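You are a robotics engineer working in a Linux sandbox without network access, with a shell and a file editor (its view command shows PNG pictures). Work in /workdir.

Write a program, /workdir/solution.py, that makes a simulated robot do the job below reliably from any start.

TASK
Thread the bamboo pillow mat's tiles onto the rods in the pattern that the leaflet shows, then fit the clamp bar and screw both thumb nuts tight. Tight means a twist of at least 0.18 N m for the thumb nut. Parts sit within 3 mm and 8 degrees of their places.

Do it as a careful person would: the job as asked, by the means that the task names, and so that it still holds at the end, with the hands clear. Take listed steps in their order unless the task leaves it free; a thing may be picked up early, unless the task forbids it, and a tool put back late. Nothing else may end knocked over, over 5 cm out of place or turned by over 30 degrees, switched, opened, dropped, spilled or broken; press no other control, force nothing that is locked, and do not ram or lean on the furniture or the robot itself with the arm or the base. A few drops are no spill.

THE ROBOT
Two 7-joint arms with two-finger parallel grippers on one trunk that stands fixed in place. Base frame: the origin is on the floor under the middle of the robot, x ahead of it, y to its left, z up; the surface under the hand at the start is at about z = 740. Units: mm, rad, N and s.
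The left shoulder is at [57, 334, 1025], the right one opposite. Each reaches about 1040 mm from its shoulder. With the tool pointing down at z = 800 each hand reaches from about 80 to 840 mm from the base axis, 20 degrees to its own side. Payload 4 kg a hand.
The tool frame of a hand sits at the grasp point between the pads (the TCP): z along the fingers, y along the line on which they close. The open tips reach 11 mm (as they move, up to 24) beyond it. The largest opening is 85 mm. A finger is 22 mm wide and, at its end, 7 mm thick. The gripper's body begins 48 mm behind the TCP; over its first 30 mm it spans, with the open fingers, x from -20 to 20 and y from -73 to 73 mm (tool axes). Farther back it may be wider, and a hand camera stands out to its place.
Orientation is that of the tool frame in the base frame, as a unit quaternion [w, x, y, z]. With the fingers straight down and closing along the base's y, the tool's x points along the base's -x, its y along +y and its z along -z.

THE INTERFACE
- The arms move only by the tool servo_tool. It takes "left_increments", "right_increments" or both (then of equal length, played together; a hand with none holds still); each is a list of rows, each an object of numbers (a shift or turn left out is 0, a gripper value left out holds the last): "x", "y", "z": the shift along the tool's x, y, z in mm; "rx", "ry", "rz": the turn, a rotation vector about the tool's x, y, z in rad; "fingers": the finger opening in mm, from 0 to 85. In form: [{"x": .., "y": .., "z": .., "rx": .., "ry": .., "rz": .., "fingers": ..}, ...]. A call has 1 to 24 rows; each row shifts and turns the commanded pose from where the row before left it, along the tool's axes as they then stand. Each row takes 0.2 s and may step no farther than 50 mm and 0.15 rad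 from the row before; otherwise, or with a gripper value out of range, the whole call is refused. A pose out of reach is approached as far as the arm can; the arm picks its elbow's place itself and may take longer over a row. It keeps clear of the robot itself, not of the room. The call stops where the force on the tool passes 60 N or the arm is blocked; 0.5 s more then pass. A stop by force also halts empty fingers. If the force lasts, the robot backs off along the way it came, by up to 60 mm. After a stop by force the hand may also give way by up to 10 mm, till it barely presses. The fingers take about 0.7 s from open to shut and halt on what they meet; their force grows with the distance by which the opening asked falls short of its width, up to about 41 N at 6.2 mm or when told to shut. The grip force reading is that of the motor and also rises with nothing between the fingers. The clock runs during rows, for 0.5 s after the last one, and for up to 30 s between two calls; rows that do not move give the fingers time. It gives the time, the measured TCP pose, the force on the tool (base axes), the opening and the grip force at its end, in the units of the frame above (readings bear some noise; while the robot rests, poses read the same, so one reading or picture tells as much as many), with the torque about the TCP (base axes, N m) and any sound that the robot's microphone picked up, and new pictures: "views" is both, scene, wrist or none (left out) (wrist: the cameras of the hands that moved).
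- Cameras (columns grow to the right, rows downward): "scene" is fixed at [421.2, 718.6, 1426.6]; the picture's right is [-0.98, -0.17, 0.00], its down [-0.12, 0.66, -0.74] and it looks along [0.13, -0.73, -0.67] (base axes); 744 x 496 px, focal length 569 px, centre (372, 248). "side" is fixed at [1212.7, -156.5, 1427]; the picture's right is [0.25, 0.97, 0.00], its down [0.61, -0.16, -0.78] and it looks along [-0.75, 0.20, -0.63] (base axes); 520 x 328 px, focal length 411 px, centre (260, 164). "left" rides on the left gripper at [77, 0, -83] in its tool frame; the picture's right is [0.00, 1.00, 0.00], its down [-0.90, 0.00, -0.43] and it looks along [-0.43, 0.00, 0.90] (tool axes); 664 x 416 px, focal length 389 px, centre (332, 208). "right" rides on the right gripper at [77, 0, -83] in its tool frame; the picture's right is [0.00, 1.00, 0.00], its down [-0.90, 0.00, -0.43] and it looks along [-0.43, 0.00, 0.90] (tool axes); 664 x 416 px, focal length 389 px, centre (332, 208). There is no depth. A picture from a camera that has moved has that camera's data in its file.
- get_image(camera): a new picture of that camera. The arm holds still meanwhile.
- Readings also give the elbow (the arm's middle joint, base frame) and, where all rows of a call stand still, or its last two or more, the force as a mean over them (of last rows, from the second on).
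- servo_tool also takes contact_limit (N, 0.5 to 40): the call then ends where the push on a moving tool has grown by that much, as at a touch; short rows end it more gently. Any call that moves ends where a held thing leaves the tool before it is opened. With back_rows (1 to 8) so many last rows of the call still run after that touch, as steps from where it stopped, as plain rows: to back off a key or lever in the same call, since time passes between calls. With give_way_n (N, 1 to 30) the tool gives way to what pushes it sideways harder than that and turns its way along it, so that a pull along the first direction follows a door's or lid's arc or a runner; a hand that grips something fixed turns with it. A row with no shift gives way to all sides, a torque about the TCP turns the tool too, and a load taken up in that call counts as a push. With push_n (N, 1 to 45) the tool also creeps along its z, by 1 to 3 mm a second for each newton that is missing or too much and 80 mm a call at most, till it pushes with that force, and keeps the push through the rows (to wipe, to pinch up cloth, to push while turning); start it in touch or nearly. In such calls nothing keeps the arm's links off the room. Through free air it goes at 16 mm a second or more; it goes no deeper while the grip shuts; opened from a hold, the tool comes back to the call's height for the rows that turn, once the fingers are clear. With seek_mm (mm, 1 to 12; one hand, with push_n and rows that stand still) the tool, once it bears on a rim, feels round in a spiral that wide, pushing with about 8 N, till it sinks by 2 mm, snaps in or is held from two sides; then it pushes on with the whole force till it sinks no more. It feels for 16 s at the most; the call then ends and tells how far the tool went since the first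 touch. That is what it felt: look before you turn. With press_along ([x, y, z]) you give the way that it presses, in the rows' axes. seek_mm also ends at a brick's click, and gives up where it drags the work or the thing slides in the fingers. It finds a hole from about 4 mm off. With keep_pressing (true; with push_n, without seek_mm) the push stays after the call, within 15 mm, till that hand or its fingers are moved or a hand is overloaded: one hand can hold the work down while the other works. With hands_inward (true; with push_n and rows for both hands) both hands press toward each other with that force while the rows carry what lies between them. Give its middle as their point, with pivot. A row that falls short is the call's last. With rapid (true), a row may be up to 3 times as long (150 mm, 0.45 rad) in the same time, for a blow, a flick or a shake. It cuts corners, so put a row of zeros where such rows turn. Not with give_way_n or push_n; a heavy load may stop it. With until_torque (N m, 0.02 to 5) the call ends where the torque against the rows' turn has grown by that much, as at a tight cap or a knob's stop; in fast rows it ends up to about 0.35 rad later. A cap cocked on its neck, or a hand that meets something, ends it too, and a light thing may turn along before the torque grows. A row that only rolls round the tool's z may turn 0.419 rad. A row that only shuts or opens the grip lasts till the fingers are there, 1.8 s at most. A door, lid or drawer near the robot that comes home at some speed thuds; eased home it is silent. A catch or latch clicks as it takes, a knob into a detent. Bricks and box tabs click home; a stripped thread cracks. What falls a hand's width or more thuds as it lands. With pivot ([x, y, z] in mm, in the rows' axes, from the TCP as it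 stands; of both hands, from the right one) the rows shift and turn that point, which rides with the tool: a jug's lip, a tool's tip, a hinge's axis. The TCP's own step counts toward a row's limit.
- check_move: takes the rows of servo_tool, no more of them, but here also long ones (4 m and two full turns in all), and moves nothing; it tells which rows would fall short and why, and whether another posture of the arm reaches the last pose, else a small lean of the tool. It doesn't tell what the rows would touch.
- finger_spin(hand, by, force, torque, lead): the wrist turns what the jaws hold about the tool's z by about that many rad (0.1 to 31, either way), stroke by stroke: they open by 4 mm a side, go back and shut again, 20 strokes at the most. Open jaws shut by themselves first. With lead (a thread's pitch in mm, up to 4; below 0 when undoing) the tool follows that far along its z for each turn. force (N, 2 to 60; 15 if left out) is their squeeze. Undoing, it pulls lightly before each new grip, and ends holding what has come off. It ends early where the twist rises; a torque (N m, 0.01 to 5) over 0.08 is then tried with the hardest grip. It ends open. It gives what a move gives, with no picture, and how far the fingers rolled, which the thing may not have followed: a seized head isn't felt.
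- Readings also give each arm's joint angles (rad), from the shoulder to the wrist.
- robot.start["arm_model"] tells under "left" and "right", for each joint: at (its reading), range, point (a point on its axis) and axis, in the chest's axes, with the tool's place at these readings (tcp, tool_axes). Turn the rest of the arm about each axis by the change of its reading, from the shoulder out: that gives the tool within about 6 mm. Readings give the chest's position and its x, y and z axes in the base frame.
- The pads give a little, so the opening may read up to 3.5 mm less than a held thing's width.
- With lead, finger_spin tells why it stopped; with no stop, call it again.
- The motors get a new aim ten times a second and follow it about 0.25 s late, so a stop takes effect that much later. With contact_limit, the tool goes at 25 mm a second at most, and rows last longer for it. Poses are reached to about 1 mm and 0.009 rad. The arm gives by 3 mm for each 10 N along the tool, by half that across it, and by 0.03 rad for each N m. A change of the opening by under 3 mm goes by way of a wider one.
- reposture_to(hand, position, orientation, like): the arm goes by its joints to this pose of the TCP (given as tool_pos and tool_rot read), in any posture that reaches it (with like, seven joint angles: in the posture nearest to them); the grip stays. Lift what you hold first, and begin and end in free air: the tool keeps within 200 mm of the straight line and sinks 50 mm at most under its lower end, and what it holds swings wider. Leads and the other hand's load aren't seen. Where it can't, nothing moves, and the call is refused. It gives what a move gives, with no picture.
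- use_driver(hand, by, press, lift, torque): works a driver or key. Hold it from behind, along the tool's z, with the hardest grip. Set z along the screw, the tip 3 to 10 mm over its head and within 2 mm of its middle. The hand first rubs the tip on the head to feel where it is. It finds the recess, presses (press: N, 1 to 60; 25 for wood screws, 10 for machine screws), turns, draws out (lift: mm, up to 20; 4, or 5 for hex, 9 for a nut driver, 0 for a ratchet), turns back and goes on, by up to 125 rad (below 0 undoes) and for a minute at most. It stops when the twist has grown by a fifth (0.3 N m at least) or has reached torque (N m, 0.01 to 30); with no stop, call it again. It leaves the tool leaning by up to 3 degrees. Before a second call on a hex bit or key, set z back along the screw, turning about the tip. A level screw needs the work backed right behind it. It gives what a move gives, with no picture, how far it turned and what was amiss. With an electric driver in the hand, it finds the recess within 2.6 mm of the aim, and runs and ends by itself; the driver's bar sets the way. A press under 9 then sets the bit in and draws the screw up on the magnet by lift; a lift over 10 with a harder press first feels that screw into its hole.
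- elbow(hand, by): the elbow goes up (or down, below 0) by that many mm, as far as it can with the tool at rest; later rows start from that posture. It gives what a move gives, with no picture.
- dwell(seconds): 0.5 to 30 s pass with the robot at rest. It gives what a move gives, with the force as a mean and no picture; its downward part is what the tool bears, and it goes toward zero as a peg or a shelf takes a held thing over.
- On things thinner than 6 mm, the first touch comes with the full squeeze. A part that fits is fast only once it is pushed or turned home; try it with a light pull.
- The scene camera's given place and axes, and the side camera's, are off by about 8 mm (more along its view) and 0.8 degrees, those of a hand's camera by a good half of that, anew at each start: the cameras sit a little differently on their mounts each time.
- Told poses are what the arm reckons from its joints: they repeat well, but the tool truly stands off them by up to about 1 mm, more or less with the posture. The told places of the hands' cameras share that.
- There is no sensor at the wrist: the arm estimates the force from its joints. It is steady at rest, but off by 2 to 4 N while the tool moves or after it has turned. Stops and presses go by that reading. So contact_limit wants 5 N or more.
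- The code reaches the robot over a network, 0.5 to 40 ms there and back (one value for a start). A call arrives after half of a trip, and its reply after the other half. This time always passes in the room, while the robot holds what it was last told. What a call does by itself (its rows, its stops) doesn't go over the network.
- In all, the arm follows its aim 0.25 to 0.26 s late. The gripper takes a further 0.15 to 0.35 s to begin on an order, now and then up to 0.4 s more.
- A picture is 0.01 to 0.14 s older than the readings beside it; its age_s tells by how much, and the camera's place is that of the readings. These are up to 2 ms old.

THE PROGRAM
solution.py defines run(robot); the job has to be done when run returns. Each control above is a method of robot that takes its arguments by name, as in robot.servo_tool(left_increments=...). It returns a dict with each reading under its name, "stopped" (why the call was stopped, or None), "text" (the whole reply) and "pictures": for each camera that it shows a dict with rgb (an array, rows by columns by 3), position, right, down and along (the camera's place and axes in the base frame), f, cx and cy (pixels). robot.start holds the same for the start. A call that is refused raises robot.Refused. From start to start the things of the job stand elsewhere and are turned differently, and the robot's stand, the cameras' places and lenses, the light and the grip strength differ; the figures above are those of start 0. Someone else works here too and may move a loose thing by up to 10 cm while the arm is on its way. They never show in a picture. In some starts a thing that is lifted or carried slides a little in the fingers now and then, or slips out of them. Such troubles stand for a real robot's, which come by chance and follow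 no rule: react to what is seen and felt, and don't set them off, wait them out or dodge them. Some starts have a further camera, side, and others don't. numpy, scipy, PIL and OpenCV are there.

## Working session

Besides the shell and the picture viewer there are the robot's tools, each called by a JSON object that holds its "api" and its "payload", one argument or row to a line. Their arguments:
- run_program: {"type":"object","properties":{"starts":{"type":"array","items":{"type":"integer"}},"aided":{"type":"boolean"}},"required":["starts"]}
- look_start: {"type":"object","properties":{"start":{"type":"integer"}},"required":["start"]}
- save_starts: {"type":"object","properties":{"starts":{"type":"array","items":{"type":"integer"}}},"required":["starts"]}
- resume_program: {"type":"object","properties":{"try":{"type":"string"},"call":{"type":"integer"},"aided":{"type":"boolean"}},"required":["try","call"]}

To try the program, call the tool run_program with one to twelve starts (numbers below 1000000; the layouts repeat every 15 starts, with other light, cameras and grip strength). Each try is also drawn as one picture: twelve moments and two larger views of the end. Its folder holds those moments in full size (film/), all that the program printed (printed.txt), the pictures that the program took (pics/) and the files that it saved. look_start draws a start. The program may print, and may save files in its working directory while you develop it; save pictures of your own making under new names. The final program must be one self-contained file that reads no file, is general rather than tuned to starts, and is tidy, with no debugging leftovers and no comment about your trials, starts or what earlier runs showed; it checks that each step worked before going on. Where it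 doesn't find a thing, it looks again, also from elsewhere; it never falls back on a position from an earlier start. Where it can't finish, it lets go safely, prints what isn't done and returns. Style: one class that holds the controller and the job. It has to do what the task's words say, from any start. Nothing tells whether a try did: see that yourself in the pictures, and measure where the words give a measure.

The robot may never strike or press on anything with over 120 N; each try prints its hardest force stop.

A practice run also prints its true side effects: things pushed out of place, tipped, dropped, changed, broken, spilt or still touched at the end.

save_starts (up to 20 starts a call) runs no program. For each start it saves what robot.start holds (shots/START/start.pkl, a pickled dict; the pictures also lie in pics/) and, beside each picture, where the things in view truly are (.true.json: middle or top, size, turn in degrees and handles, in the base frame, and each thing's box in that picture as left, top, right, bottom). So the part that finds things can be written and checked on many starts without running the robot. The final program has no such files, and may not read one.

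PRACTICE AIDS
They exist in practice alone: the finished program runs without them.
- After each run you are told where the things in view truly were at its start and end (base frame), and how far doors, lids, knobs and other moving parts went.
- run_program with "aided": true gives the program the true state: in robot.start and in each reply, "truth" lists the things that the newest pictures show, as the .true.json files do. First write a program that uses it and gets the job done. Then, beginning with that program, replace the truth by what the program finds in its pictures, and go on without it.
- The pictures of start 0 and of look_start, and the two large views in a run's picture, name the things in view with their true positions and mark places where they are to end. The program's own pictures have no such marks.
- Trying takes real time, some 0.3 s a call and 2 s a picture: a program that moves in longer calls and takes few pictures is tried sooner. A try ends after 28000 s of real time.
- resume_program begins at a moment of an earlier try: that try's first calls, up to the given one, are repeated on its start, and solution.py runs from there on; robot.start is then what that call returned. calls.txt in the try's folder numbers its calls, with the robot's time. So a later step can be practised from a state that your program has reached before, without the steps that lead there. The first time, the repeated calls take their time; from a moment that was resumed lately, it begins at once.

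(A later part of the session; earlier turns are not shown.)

View /workdir/v/a.png

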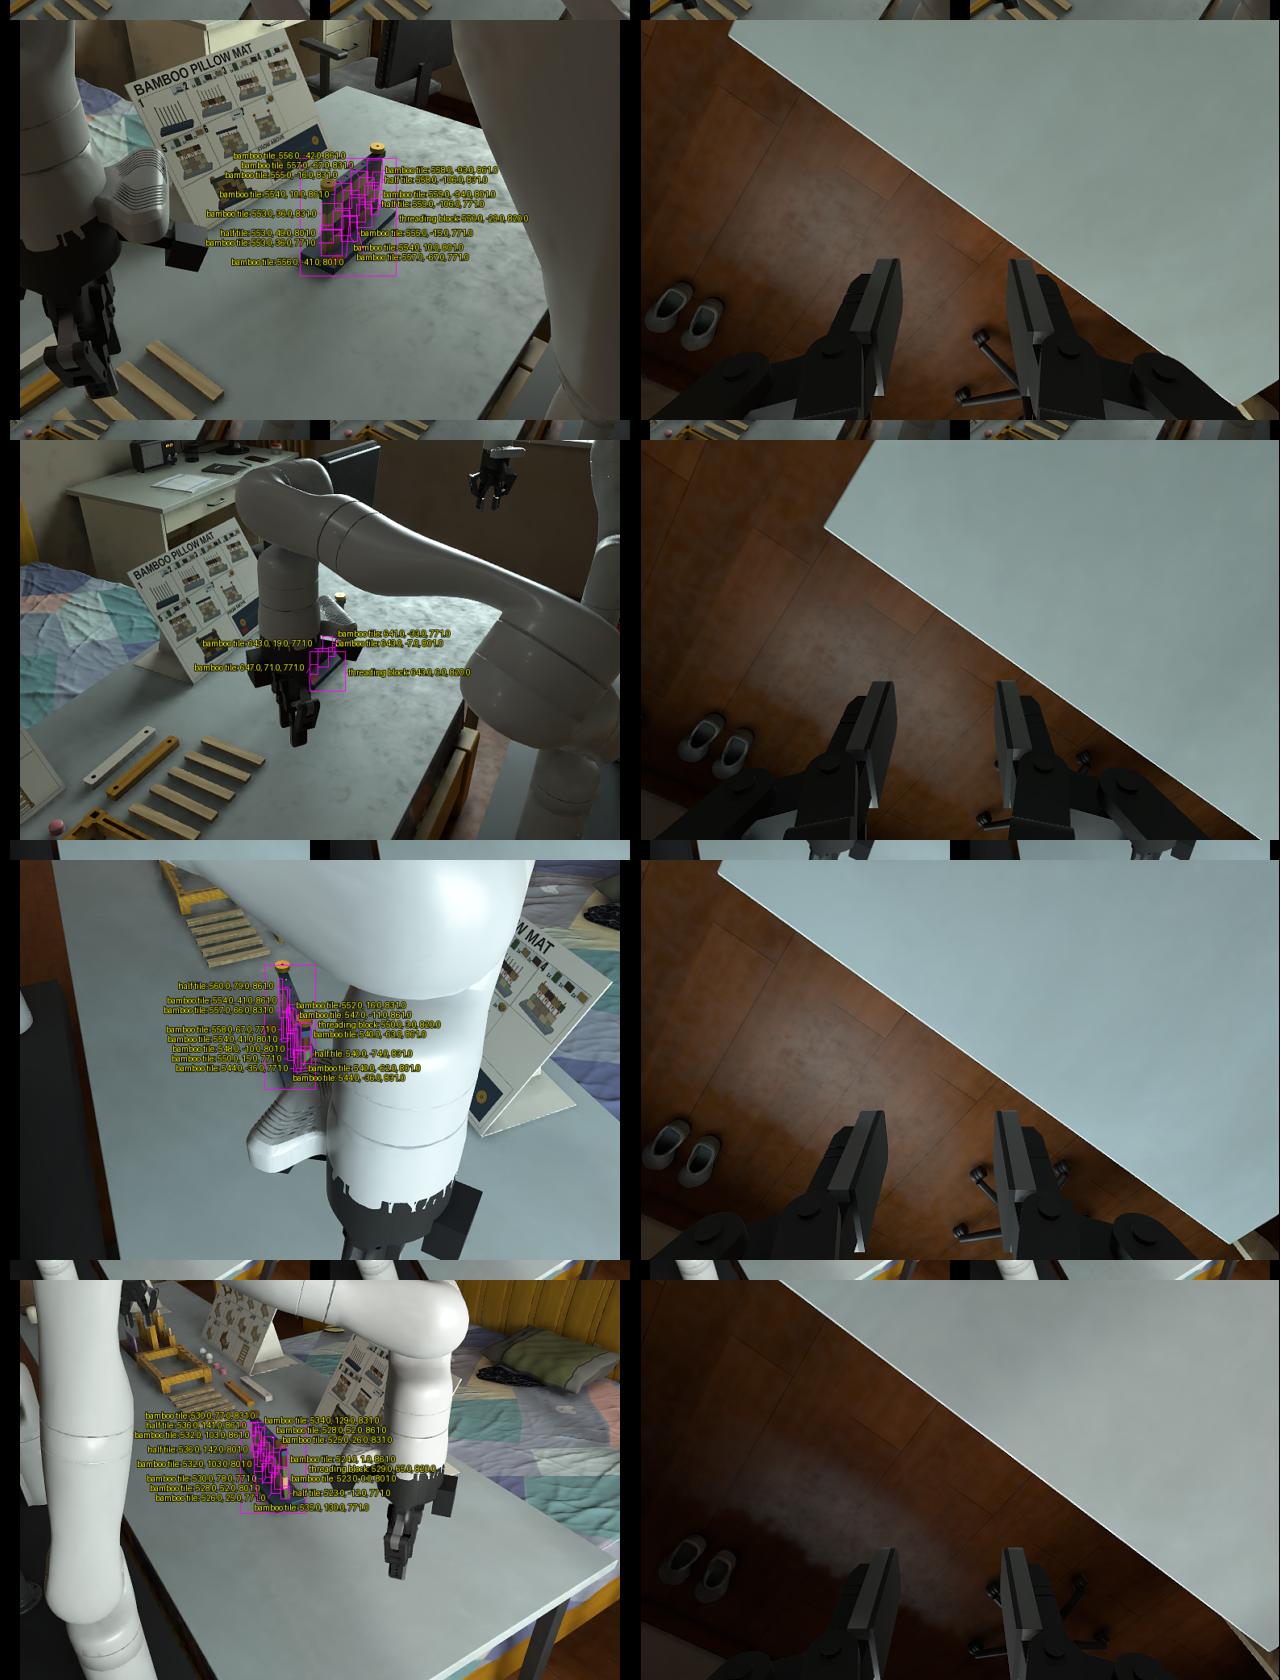

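```bash
cd /workdir && python3 - <<'E'
import cv2,numpy as np,glob
rows=[]
for s in (204,210):
    fs=sorted(glob.glob(f'runs/025_start{s}/pics/*.png'),key=lambda f:int(f.split('/')[-1].split('_')[0]))
    print(fs[-4:])
    last=sorted(glob.glob(f'runs/025_start{s}/film/*.png'))[-1]
    ims=[cv2.resize(cv2.imread(f),(640,400)) for f in (fs[-1],last)]
    rows.append(np.hstack(ims))
cv2.imwrite('v/a.png',(255*(np.vstack(rows)/255)**.7).astype(np.uint8))
E
sed -n '/def fit_nut/,/def run/p' dev/p2_job.py | head -230
```

```text
['runs/025_start204/pics/522_right.png', 'runs/025_start204/pics/530_right.png', 'runs/025_start204/pics/555_left.png', 'runs/025_start204/pics/574_right.png']
['runs/025_start210/pics/482_right.png', 'runs/025_start210/pics/490_right.png', 'runs/025_start210/pics/514_right.png', 'runs/025_start210/pics/534_right.png']
```

View /workdir/v/a.png

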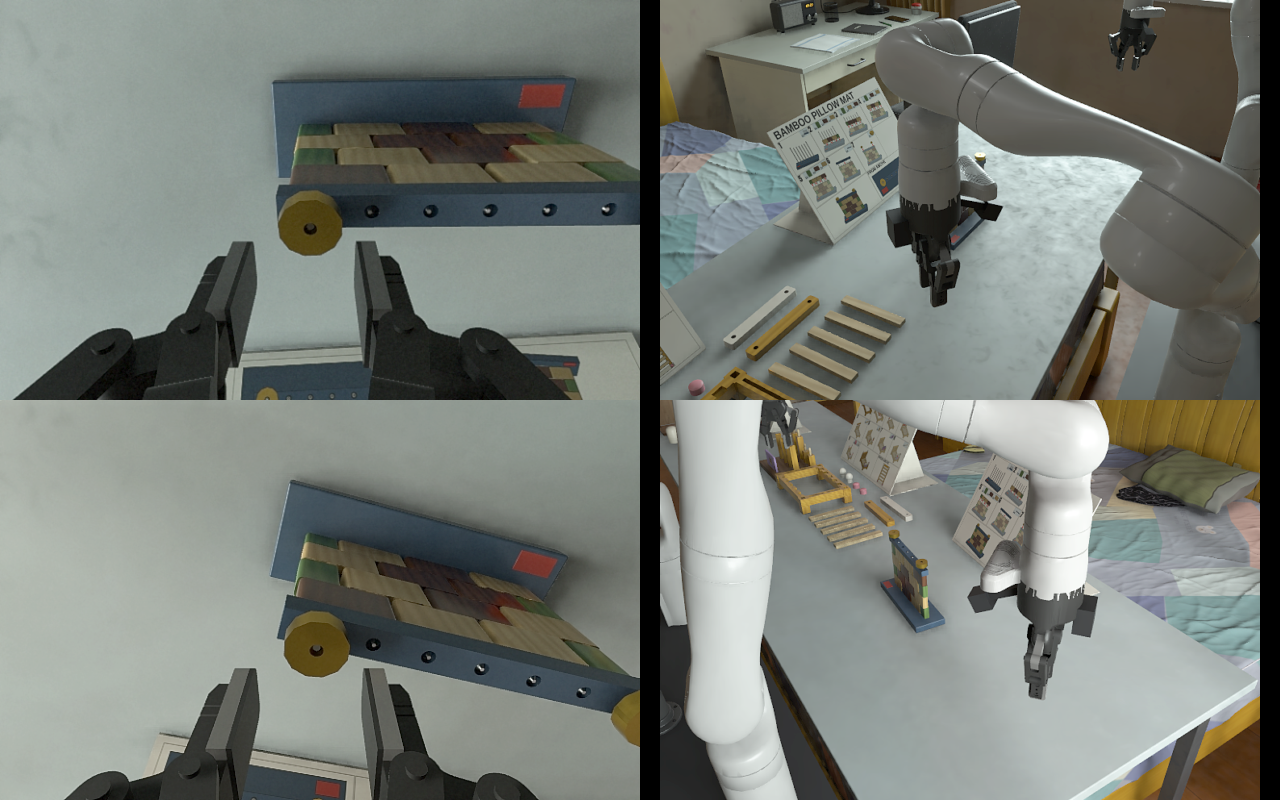

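```bash
cd /workdir && grep -n "    def \|^def \|^class " solution.py | tail -95
```

```text
760:def righting(part):
775:def as_it_lies(part):
781:def as_row(step):
785:def sweep(start, goal, turning):
794:def in_range(arm, tool):
805:def headroom(tool, opening, load):
813:def column(arm, tool, opening, load=None):
820:def room(tool, opening, load, points):
826:def grip_room(arm, grip, points):
837:def setting_down(grip, way, at, yaw):
845:def possible(grip, ways):
851:def reachable(arm, tool):
855:def over(arm, slot, held, turned, height):
860:class MatBuilder:
863:    def __init__(self, robot):
876:    def make_arm(self, name, side):
887:    def reading(self, arm, name):
890:    def measured(self, arm):
894:    def servo(self, arm, rows, aim, **options):
906:    def play(self, arm, poses, step=48.0, turn=0.145, opening=None, **options):
924:    def feel(self, arm, poses, step=5.0, limit=8):
928:    def fingers(self, arm, opening):
932:    def holding(self, arm):
940:    def crossing(self, arm, start, goal):
956:    def travel(self, arm, goal, opening=None):
964:    def go(self, arm, goal, opening=None):
983:    def unwind(self, arm):
996:    def park(self, arm):
1001:    def leaflet_points(self):
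1004:    def rod_points(self):
1007:    def fixtures(self):
1014:    def fixed_points(self):
1018:    def loose_points(self, but=None):
1022:    def obstacles(self, but=None):
1025:    def outside(self, point):
1029:    def spots(self, kind):
1037:    def shoot(self, arm):
1041:    def view_of(self, shot):
1046:    def look(self, arm):
1049:    def shoot_at(self, arm, target, swing=0.0, distance=400):
1063:    def mat_views(self, arm):
1076:    def nearer_arm(self, point):
1079:    def fit_block(self, view, guess, spread, reaches):
1087:    def set_block(self, pose):
1092:    def calibrate_cameras(self, shots):
1111:    def note_leaflet(self, views):
1116:    def missing(self):
1122:    def note(self, view, fallen=()):
1135:    def search(self, found, near, most=None):
1149:    def strays(self, kind, place, swing):
1162:    def survey(self):
1192:    def measure_load(self, arm, view):
1200:    def measure_block(self, arm, view):
1209:    def find_block(self, arm):
1223:    def delivery(self, arm, slot, held, width):
1243:    def effort(self, arm, grip):
1249:    def direct_grips(self, slot, parts, known):
1263:    def reachable_grips(self, parts):
1268:    def free_spots(self, grip, ways):
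1280:    def relay_spot(self, slot, grip, ways, known):
1292:    def plan(self, slot):
1308:    def drags(self, spot, part, lead):
1316:        def gap(pull):
1319:        def free(arm, tool):
1337:    def face_presses(self, slot):
1349:    def longest_stroke(self, slot):
1373:    def pick(self, plan):
1402:    def let_go(self, arm):
1406:    def set_down(self, arm, spot):
1420:    def put_aside(self, arm):
1438:    def drag(self, spot, part=None):
1456:    def clear_block(self, kind):
1465:    def load_height(self, arm):
1468:    def line_up(self, arm, slot):
1489:    def seek(self, arm):
1493:    def thread(self, arm, slot):
1515:    def seated(self, arm, slot, proofs):
1534:    def measure_shift(self, arm, slot):
1549:    def take_back(self, arm, slot, load, shift):
1559:    def measure_turn(self, slot):
1571:    def square(self, slot):
1591:    def screw(self, arm, angle, step, **options):
1598:    def start_nut(self, arm, slot):
1617:    def twist(self, arm):
1622:    def release_twist(self, arm):
1629:    def tighten(self, arm, angle):
1645:    def measure_nut(self, arm, slot):
1655:    def grip_nut(self, slot, stroke, opening):
1671:    def fasten(self, slot, distance):
1690:    def drag_any(self, kind):
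1693:    def free_part(self, slot):
1698:    def fit_held(self, arm, slot):
1714:    def install(self, slot):
1738:    def run(self):
1756:def run(robot):
```

View /workdir/runs/025_start204/pics/555_left.png

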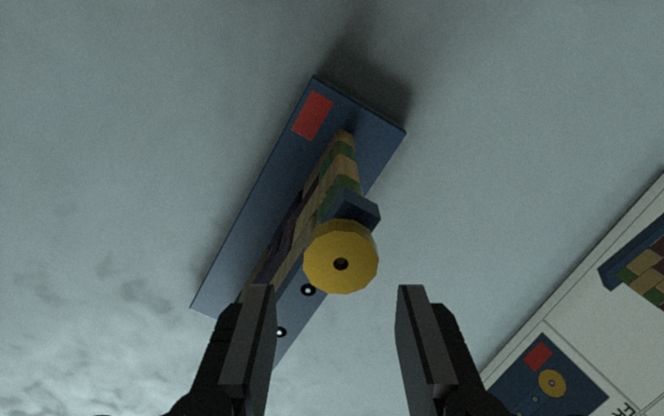

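```bash
cd /workdir && sed -n 1335,1757p solution.py
```

```text
                    yield arm, shifted(tool, path[0]), pull - path[0]

    def face_presses(self, slot):
        """Ways to lay both fingertips side by side on a tile's face: the arm, its pose and the mat's side."""
        points = np.vstack([self.leaflet_points(), self.rod_points(), self.loose_points()])
        arms = sorted(self.arms, key=lambda arm: arm is not self.active)
        for swing, tilt, arm, side in product((0, 0.3, -0.3, 0.6, -0.6), (0.75, 0.9, 0.65, 1.05), arms, (1, -1)):
            face = arm.block @ frame((slot.x, side * PARTS[slot.kind].size[1] / 2, slot.z + 21), swing * Y)
            tool = face @ pointing_down((0, 0, 0), -side * PI / 2, tilt) @ frame((-11, 0, -fingertip(TIPS_APART)))
            poses = [tool] + column(arm, shifted(tool, STANDOFF * side * arm.block[:3, 1]), TIPS_APART)
            if all(within_reach(arm, pose) and lowest(pose, TIPS_APART) > TABLE + BASE + 2
                   and room(pose, TIPS_APART, None, points) > 4 for pose in poses):
                yield arm, tool, side

    def longest_stroke(self, slot):
        """The arm, grip and first heading with which a nut can be turned farthest at one go."""
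        rods, board = placed(self.block, np.c_[RODS, 0 * RODS, ROD_TOPS][[0, -1]]), self.leaflet_points()
        strokes = []
        for arm, grip in product(self.arms, grips(Record(kind="nut", pose=np.eye(4)))):
            if abs(wrap(heading_of(grip.tool))) > 0.1:
                continue
            run = []
            for turned in np.arange(0, -4 * PI, -PI / 12):
                tools = [over(arm, slot, grip.held, turned, height) for height in (slot.z, SAFE - TABLE)]
                free = all(within_reach(arm, tool) and abs(posture(arm, tool).roll) < 2.75
                           and room(tool, grip.opening, None, board) > 18
                           and room(tool, grip.width, None, rods) > 8 for tool in tools)
                run = run + [turned] if free else []
                if len(run) > 2 and len(run) % 2:
                    angle = run[0] - run[-1]
                    strokes.append(Record(arm=arm, grip=grip, turned=run[0], angle=angle,
                                          worth=angle * (1 - abs(grip.tilt) / 2) + 0.3 * (arm is self.active)))
        if not strokes:
            raise RuntimeError(f"{slot.name} is out of reach")
        return max(strokes, key=lambda stroke: stroke.worth)

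    # ------------------------------------------------------------ handling

    def pick(self, plan):
        """Looks at the part from close by, and takes it if it is still as planned."""
        arm, kind = plan.arm, plan.part.kind
        plan.part.misses += 1
        if not self.travel(arm, shifted(plan.tool, HOVER * UP), plan.opening):
            return False
        view = self.look(arm)
        self.parts = [part for part in self.parts if part is not plan.part]
        self.note(view)
        near = [part for part in self.parts
                if part.kind == kind and (apart(part.pose, plan.part.pose) < 20 or overlap(part, plan.part))]
        part = near[0] if near else confirm(view, kind, plan.part.pose, (10, 7, 5, 3, 2))
        if not part:
            return False
        self.parts = [other for other in self.parts if other is not part] + [part]
        part.misses = plan.part.misses
        grip = next((grip for grip in grips(part) if same_grip(grip, plan)), None)
        if not grip or grip_room(arm, grip, self.obstacles(part)) < 1:
            return False
        if not self.feel(arm, [shifted(grip.tool, 30 * UP), grip.tool]):
            return False
        self.fingers(arm, 0)
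        arm.load = Record(kind=kind, held=plan.held, width=grip.width)
        if not self.holding(arm):
            self.fingers(arm, grip.opening)
            return False
        self.parts = [other for other in self.parts if other is not part]
        return True

    def let_go(self, arm):
        self.fingers(arm, arm.load.width + PLAY)
        arm.load = None

    def set_down(self, arm, spot):
        """Sets the held part on the table and draws the fingers back from it."""
        if not (self.travel(arm, shifted(spot.pose @ inv(arm.load.held), HOVER * UP)) and self.holding(arm)):
            return
        known = self.measure_load(arm, self.look(arm))
        tool = spot.pose @ inv(arm.load.held)
        if self.feel(arm, [shifted(tool, 6 * UP)]):
            self.feel(arm, [shifted(tool, -1.2 * UP)], 1.5, limit=6)
        if self.holding(arm):
            self.fingers(arm, spot.opening)
            arm.load = None
            self.play(arm, [arm.aim @ frame((0, 0, -18))], 4)
            self.parts += [spot.part] if known else []

    def put_aside(self, arm):
        """Sets a part that is still in the hand on a free place, or lets it go just above the table."""
        for _ in range(2):
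            if self.holding(arm):
                part = Record(kind=arm.load.kind, pose=arm.aim @ arm.load.held)
                grip = Record(arm=arm, part=part, **vars(arm.load))
                spot = next(self.free_spots(grip, as_it_lies(part)), None)
                if spot:
                    self.set_down(arm, spot)
        if self.holding(arm):
            points = self.obstacles()[:, :2]
            at = max(self.spots(arm.load.kind)[:40], key=lambda at: norm(points - at, axis=1).min())
            tool = pointing_down((*at, TABLE + fingertip(arm.opening) + 2), PI)
            if self.travel(arm, shifted(tool, HOVER * UP)):
                self.feel(arm, [tool], 2, limit=6)
            if self.holding(arm):
                self.let_go(arm)

    def drag(self, spot, part=None):
        """Draws a part that cannot be gripped into the open: in turn with the shut fingers on it and behind it."""
        spot = np.append(spot[:2], TABLE + BASE + 11)
        self.leads.reverse()
        way = next((way for lead in self.leads for way in self.drags(spot, part, lead)), None)
        if not way:
            return False
        arm, tool, pull = way
        if not self.travel(arm, shifted(tool, HOVER * UP), 0):
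            return False
        self.feel(arm, [shifted(tool, -24 * UP)], 2.5, limit=5)
        under_way = shifted(arm.aim, 12 * unit(pull))
        self.play(arm, between(arm.aim, under_way, 1.5) + [shifted(arm.aim, pull)], 6,
                  push_n=6, press_along=(-arm.aim[2, :3]).tolist())
        self.parts = [other for other in self.parts if other is not part]
        self.search(lambda: not self.missing(), place_of(tool) + pull, 4)
        return True

    def clear_block(self, kind):
        """Looks for a lost part that lies on the block or leans on it; tells if one was found."""
        for swing, side in product((0.5, 1.9, -1.4), (1, -1)):
            spots = self.strays(kind, placed(self.block, 60 * side * Y), swing)
            spots = spots and self.strays(kind, spots[0], swing) or spots
            if kind not in self.missing() or (spots and self.drag(spots[0])):
                return True
        return False

    def load_height(self, arm):
        return (self.measured(arm) @ arm.load.held)[2, 3] - TABLE

    def line_up(self, arm, slot):
        """Brings the held part over its rods, by pictures that show both; gives the way to go on."""
        block_found = False
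        for _ in range(6):
            way = self.holding(arm) and self.delivery(arm, slot, arm.load.held, arm.load.width)
            if not way:
                return None
            if not self.travel(arm, over(arm, slot, arm.load.held, way.turned, SAFE - TABLE + 1)):
                continue
            view = self.look(arm)
            if not self.holding(arm) or not self.measure_load(arm, view):
                return None
            if not self.measure_block(arm, view) and not block_found:
                self.find_block(arm)
                block_found = True
                continue
            goal = over(arm, slot, arm.load.held, way.turned, SAFE - TABLE + 1)
            if apart(goal, arm.aim) < 5 and norm(rotation_of(goal @ inv(arm.aim))) < 0.05:
                return way
        return None

    def seek(self, arm):
        """Presses the held part down lightly and feels round till its hole takes the rod."""
        self.servo(arm, [{}, {}], arm.aim, push_n=6, seek_mm=4, press_along=(-arm.aim[2, :3]).tolist())

    def thread(self, arm, slot):
        """Lowers the held part onto its rods as far as the hand can follow; tells if it was let go there."""
        tips = ROD_TOPS[abs(RODS - slot.x) < PARTS[slot.kind].size[0] / 2]
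        for _ in range(4):
            way = self.line_up(arm, slot)
            if not way:
                return False
            above, entered = (over(arm, slot, arm.load.held, way.turned, height)
                              for height in (tips.max() + 3, tips.min() - 10))
            level = shifted(above, (arm.aim[2, 3] - above[2, 3]) * UP)
            path = [level] + between(level, above, 5) + between(above, entered, 2)
            if not self.feel(arm, path, limit=7) and self.holding(arm):
                self.seek(arm)
            if self.holding(arm) and self.load_height(arm) < tips.min() - 5:
                low = shifted(arm.aim, (way.height - self.load_height(arm)) * UP)
                if not self.feel(arm, [low]):
                    self.feel(arm, [low], limit=12)
                if self.holding(arm) and self.load_height(arm) < max(way.height + 4, tips.min() - 25):
                    self.let_go(arm)
                    return True
        return False

    def seated(self, arm, slot, proofs):
        """Checks in so many views from the side that a part of the right colour is down in its place."""
        low, high = bounds(slot.kind) + [[2, 1.5, 0], [-2, -1.5, 0]]
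        top, mask, votes = grid((*low[:2], high[2]), high), PARTS[slot.kind].colour, []
        views = []
        for view in self.mat_views(arm):
            views.append(view)
            place = arm.block @ frame((slot.x, 0, slot.z))
            seen, inside, _ = cover(view, placed(place, top), view.masks[mask])
            _, aside, above = placed(inv(place), place_of(view.pose)) - top.mean(0)
            if seen > 0.4 and abs(aside) > 0.35 * above:
                votes.append(inside > 0.55)
            slot.done = sum(votes) == proofs
            if slot.done or len(votes) - sum(votes) > 3 - proofs:
                break
        for view in views:
            self.note(view)
        return slot.done

    def measure_shift(self, arm, slot):
        """How far the bar lies off along the rods, from the holes that it covers; None if it is not on them."""
        patch = grid((-9, -5, 0), (9, 5, 0)) + (slot.z + PARTS["bar"].size[2]) * UP
        covered = set()
        for view in self.mat_views(arm):
            block, *_, board = self.fixtures()
            view = without(view, [block, board])
            for hole in range(-6, 7):
                seen, inside, _ = cover(view, placed(arm.block, patch + hole * PITCH * X), view.masks["blue"])
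                if seen > 0.6 and inside > 0.45:
                    covered.add(hole)
            if covered and max(covered) - min(covered) >= 6:
                break
        return PITCH * (max(max(covered) - 3, 0) + min(min(covered) + 3, 0)) if len(covered) > 2 else None

    def take_back(self, arm, slot, load, shift):
        """Grips the bar again where it was let go, as it is on the rods by the wrong holes."""
        way = self.delivery(arm, slot, load.held, load.width)
        if way:
            tool = over(arm, slot, load.held, way.turned, slot.z)
            if self.travel(arm, shifted(tool, 30 * UP), load.width + PLAY) and self.feel(arm, [tool]):
                self.fingers(arm, 0)
                load.held = inv(tool) @ arm.block @ frame((shift, 0, slot.z), way.turned * UP)
                arm.load = load

    def measure_turn(self, slot):
        """How far a half tile is turned on its rod, or None if no view shows it."""
        arm = self.active
        for view in chain([self.look(arm)], self.mat_views(arm)):
            place = arm.block @ frame((slot.x, 0, slot.z))
            fits = [fit(view, MODELS[slot.kind], place @ frame(rotation=turn * UP), (1, 1, 1, 0.004, 0.004, 0.2),
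                        (5, 3, 2, 2)) for turn in np.linspace(-1.5, 1.5, 11)]
            found = max(fits, key=lambda result: result.score)
            if found.score > 0.7 and len(found.matches.points) > 60:
                return wrap(yaw_of(inv(place) @ found.pose), PI)
        return None

    def square(self, slot):
        """Turns a half tile into line, as it can turn on its one rod; tells if it is in line.

        The fingertips come onto its face at a slant, and so roll it round till it lies flat on both.
        """
        turn = self.measure_turn(slot)
        for arm, tool, side in islice(self.face_presses(slot), 5):
            if turn is None or abs(turn) < SQUARE:
                break
            outward = side * arm.block[:3, 1]
            slant = outward - 0.6 * side * np.sign(turn) * arm.block[:3, 0]
            start, near, end = (shifted(tool, gap * slant) for gap in (STANDOFF, 4, -4))
            if self.travel(arm, start, TIPS_APART):
                self.feel(arm, between(start, near, 3) + between(near, end, 1), limit=6)
                self.play(arm, [shifted(arm.aim, STANDOFF * outward)], 6)
                turn = self.measure_turn(slot)
        return turn is not None and abs(turn) < 2 * SQUARE

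    # ------------------------------------------------------------ the nuts

    def screw(self, arm, angle, step, **options):
        """Turns the held nut clockwise along its thread, by so much in each row."""
        centre = place_of(arm.aim @ arm.load.held)
        poses = [frame(centre - LEAD * turn / (2 * PI) * UP, -turn * UP) @ frame(-centre) @ arm.aim
                 for turn in np.linspace(0, angle, 1 + int(np.ceil(angle / step)))[1:]]
        return self.play(arm, poses, turn=1.01 * step, **options)

    def start_nut(self, arm, slot):
        """Feels the held nut onto the end of its rod, and lets it go there."""
        for _ in range(4):
            way = self.line_up(arm, slot)
            if not way:
                return False
            above, started = (over(arm, slot, arm.load.held, way.turned, height)
                              for height in (ROD_TOPS.max() + 3, NUT_START - 5))
            self.feel(arm, between(arm.aim, above, 5) + between(above, started, 1.5), limit=6)
            if self.holding(arm) and self.load_height(arm) > NUT_START + 3.5:
                self.seek(arm)
            if not self.holding(arm):
                return False
            if abs(self.load_height(arm) - NUT_START) < 3.5 or not self.feel(arm, [above], 2):
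                self.screw(arm, 0.5, 0.1)
                self.let_go(arm)
                return True
        return False

    def twist(self, arm):
        """The torque on the hand about the upright through its load."""
        lever = place_of(arm.aim) - place_of(arm.aim @ arm.load.held)
        return self.reading(arm, "wrist_torque")[2] + np.cross(lever / 1000, self.reading(arm, "contact_force"))[2]

    def release_twist(self, arm):
        """Opens the fingers; gives the twist that was on the nut, by the torque and by the wrist's spring."""
        twist, pose = self.twist(arm), self.measured(arm)
        self.fingers(arm, arm.load.width + PLAY)
        spring = rotation_of(pose @ inv(self.measured(arm)))[2]
        return (twist - self.twist(arm) + spring / WRIST_GIVE) / 2

    def tighten(self, arm, angle):
        """Turns the nut in small steps till it resists or forces the pads apart; tells if it is tight."""
        slack, narrowest, tight = self.twist(arm), self.reading(arm, "width"), False
        for _ in range(int(angle / 0.05)):
            self.screw(arm, 0.05, 0.05)
            narrowest = min(narrowest, self.reading(arm, "width"))
            if self.twist(arm) - slack > TWIST_WANTED or self.reading(arm, "width") > narrowest + 0.5:
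                tight = self.release_twist(arm) > TWIST_LEAST
                if tight:
                    break
                slack = self.twist(arm)
                self.fingers(arm, 0)
                narrowest = self.reading(arm, "width")
        self.let_go(arm)
        return tight

    def measure_nut(self, arm, slot):
        """Where the fingers are to take the nut, in the block's frame; its rod may stand a little off."""
        view = self.look(arm)
        self.measure_block(arm, view)
        fits = [fit(view, MODELS["nut"], arm.block @ frame((slot.x, 0, z)), (0.7, 0.7, 3, 0.005, 0.005, 0.001))
                for z in np.linspace(slot.z, NUT_START, 3)]
        found = max(fits, key=lambda result: result.score)
        x, y, _ = place_of(inv(arm.block) @ found.pose) if found.score > 0.55 else (slot.x, 0, 0)
        return x, y, slot.z + 0.5

    def grip_nut(self, slot, stroke, opening):
        """Closes the fingers on the nut on its rod; tells whether it is there."""
        arm, grip = stroke.arm, stroke.grip
        for lift in (0, 15, 30):
            if not self.travel(arm, over(arm, slot, grip.held, stroke.turned, SAFE - TABLE - 2 + lift), grip.opening):
                continue
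            nut = frame(self.measure_nut(arm, slot), stroke.turned * UP)
            if self.feel(arm, [arm.block @ nut @ inv(grip.held)]):
                self.fingers(arm, opening)
                arm.load = Record(kind="nut", held=grip.held, width=grip.width)
                if self.holding(arm) and self.reading(arm, "width") > opening + 0.8:
                    return True
                arm.load = None
                self.fingers(arm, grip.opening)
        return False

    def fasten(self, slot, distance):
        """Runs the nut so far down its rod, stroke by stroke in a light grip, and tightens it in a hard one."""
        stroke = self.longest_stroke(slot)
        arm = stroke.arm
        for gap in [distance] + 5 * [LEAD]:
            for _ in range(int(np.ceil(2 * PI * gap / LEAD / stroke.angle))):
                if not self.grip_nut(slot, stroke, stroke.grip.width - 3):
                    return False
                self.screw(arm, stroke.angle, 0.24, rapid=True)
                self.let_go(arm)
            if not self.grip_nut(slot, stroke, 0):
                return False
            slot.done = self.tighten(arm, min(stroke.angle, 1.6))
            if slot.done:
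                return True
        raise RuntimeError(f"{slot.name} does not get tight")

    # ------------------------------------------------------------ the job

    def drag_any(self, kind):
        return any(self.drag(middle_of(part), part) for part in self.parts if part.kind == kind)

    def free_part(self, slot):
        """With no part fit to be taken, draws one out of its corner or looks for a lost one; tells if it could."""
        return (self.drag_any(slot.kind) or (slot.kind in self.missing() and self.clear_block(slot.kind))
                or self.search(lambda: self.plan(slot), place_of(self.active.aim)) or self.drag_any(slot.kind))

    def fit_held(self, arm, slot):
        """Fits the held part; tells if it is in its place."""
        if slot.kind == "nut":
            return self.start_nut(arm, slot) and self.fasten(slot, NUT_START - slot.z + LEAD)
        load, released = arm.load, self.thread(arm, slot)
        if self.holding(arm):
            return False
        if slot.kind == "bar":
            shift = self.measure_shift(arm, slot)
            slot.done = shift == 0
            if shift:
                self.take_back(arm, slot, load, shift)
        elif self.seated(arm, slot, 1 if released else 2) and slot.kind == "green" and not self.square(slot):
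            self.askew.append(slot)
        return slot.done

    def install(self, slot):
        """Fetches a part of the right kind and fits it, anew if it is lost on the way."""
        missed = []
        for _ in range(16):
            plan = self.plan(slot)
            if plan is None:
                if not self.free_part(slot):
                    raise RuntimeError(f"no part for {slot.name} can be found and taken")
                continue
            arm = plan.arm
            spot = self.last_seen = middle_of(plan.part)
            if sum(norm(spot - other) < 25 for other in missed) > 2 and self.drag(spot, plan.part):
                missed = []
            elif not self.pick(plan):
                missed.append(spot)
            elif plan.spot:
                self.set_down(arm, plan.spot)
            elif self.fit_held(arm, slot):
                return
            self.put_aside(arm)
            if not self.search(lambda: slot.kind not in self.missing(), self.last_seen, 10):
                self.clear_block(slot.kind)
        raise RuntimeError(f"{slot.name} could not be fitted")

    def run(self):
        try:
            self.survey()
            for slot in self.slots:
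                self.install(slot)
            # Each nut is tried once more, as tightening one can take load off the other.
            for slot in self.slots[-2:]:
                slot.done = self.fasten(slot, 0)
        except (RuntimeError, self.robot.Refused) as trouble:
            print(f"Stopped: {trouble}.")
        for arm in self.arms:
            self.put_aside(arm)
            self.park(arm)
        left = [f"turning {slot.name} into line" for slot in self.askew]
        left += [slot.name for slot in self.slots if not slot.done]
        print("Not done: " + ", ".join(left) + "." if left else "The mat is built and both nuts are tight.")


def run(robot):
    MatBuilder(robot).run()
```

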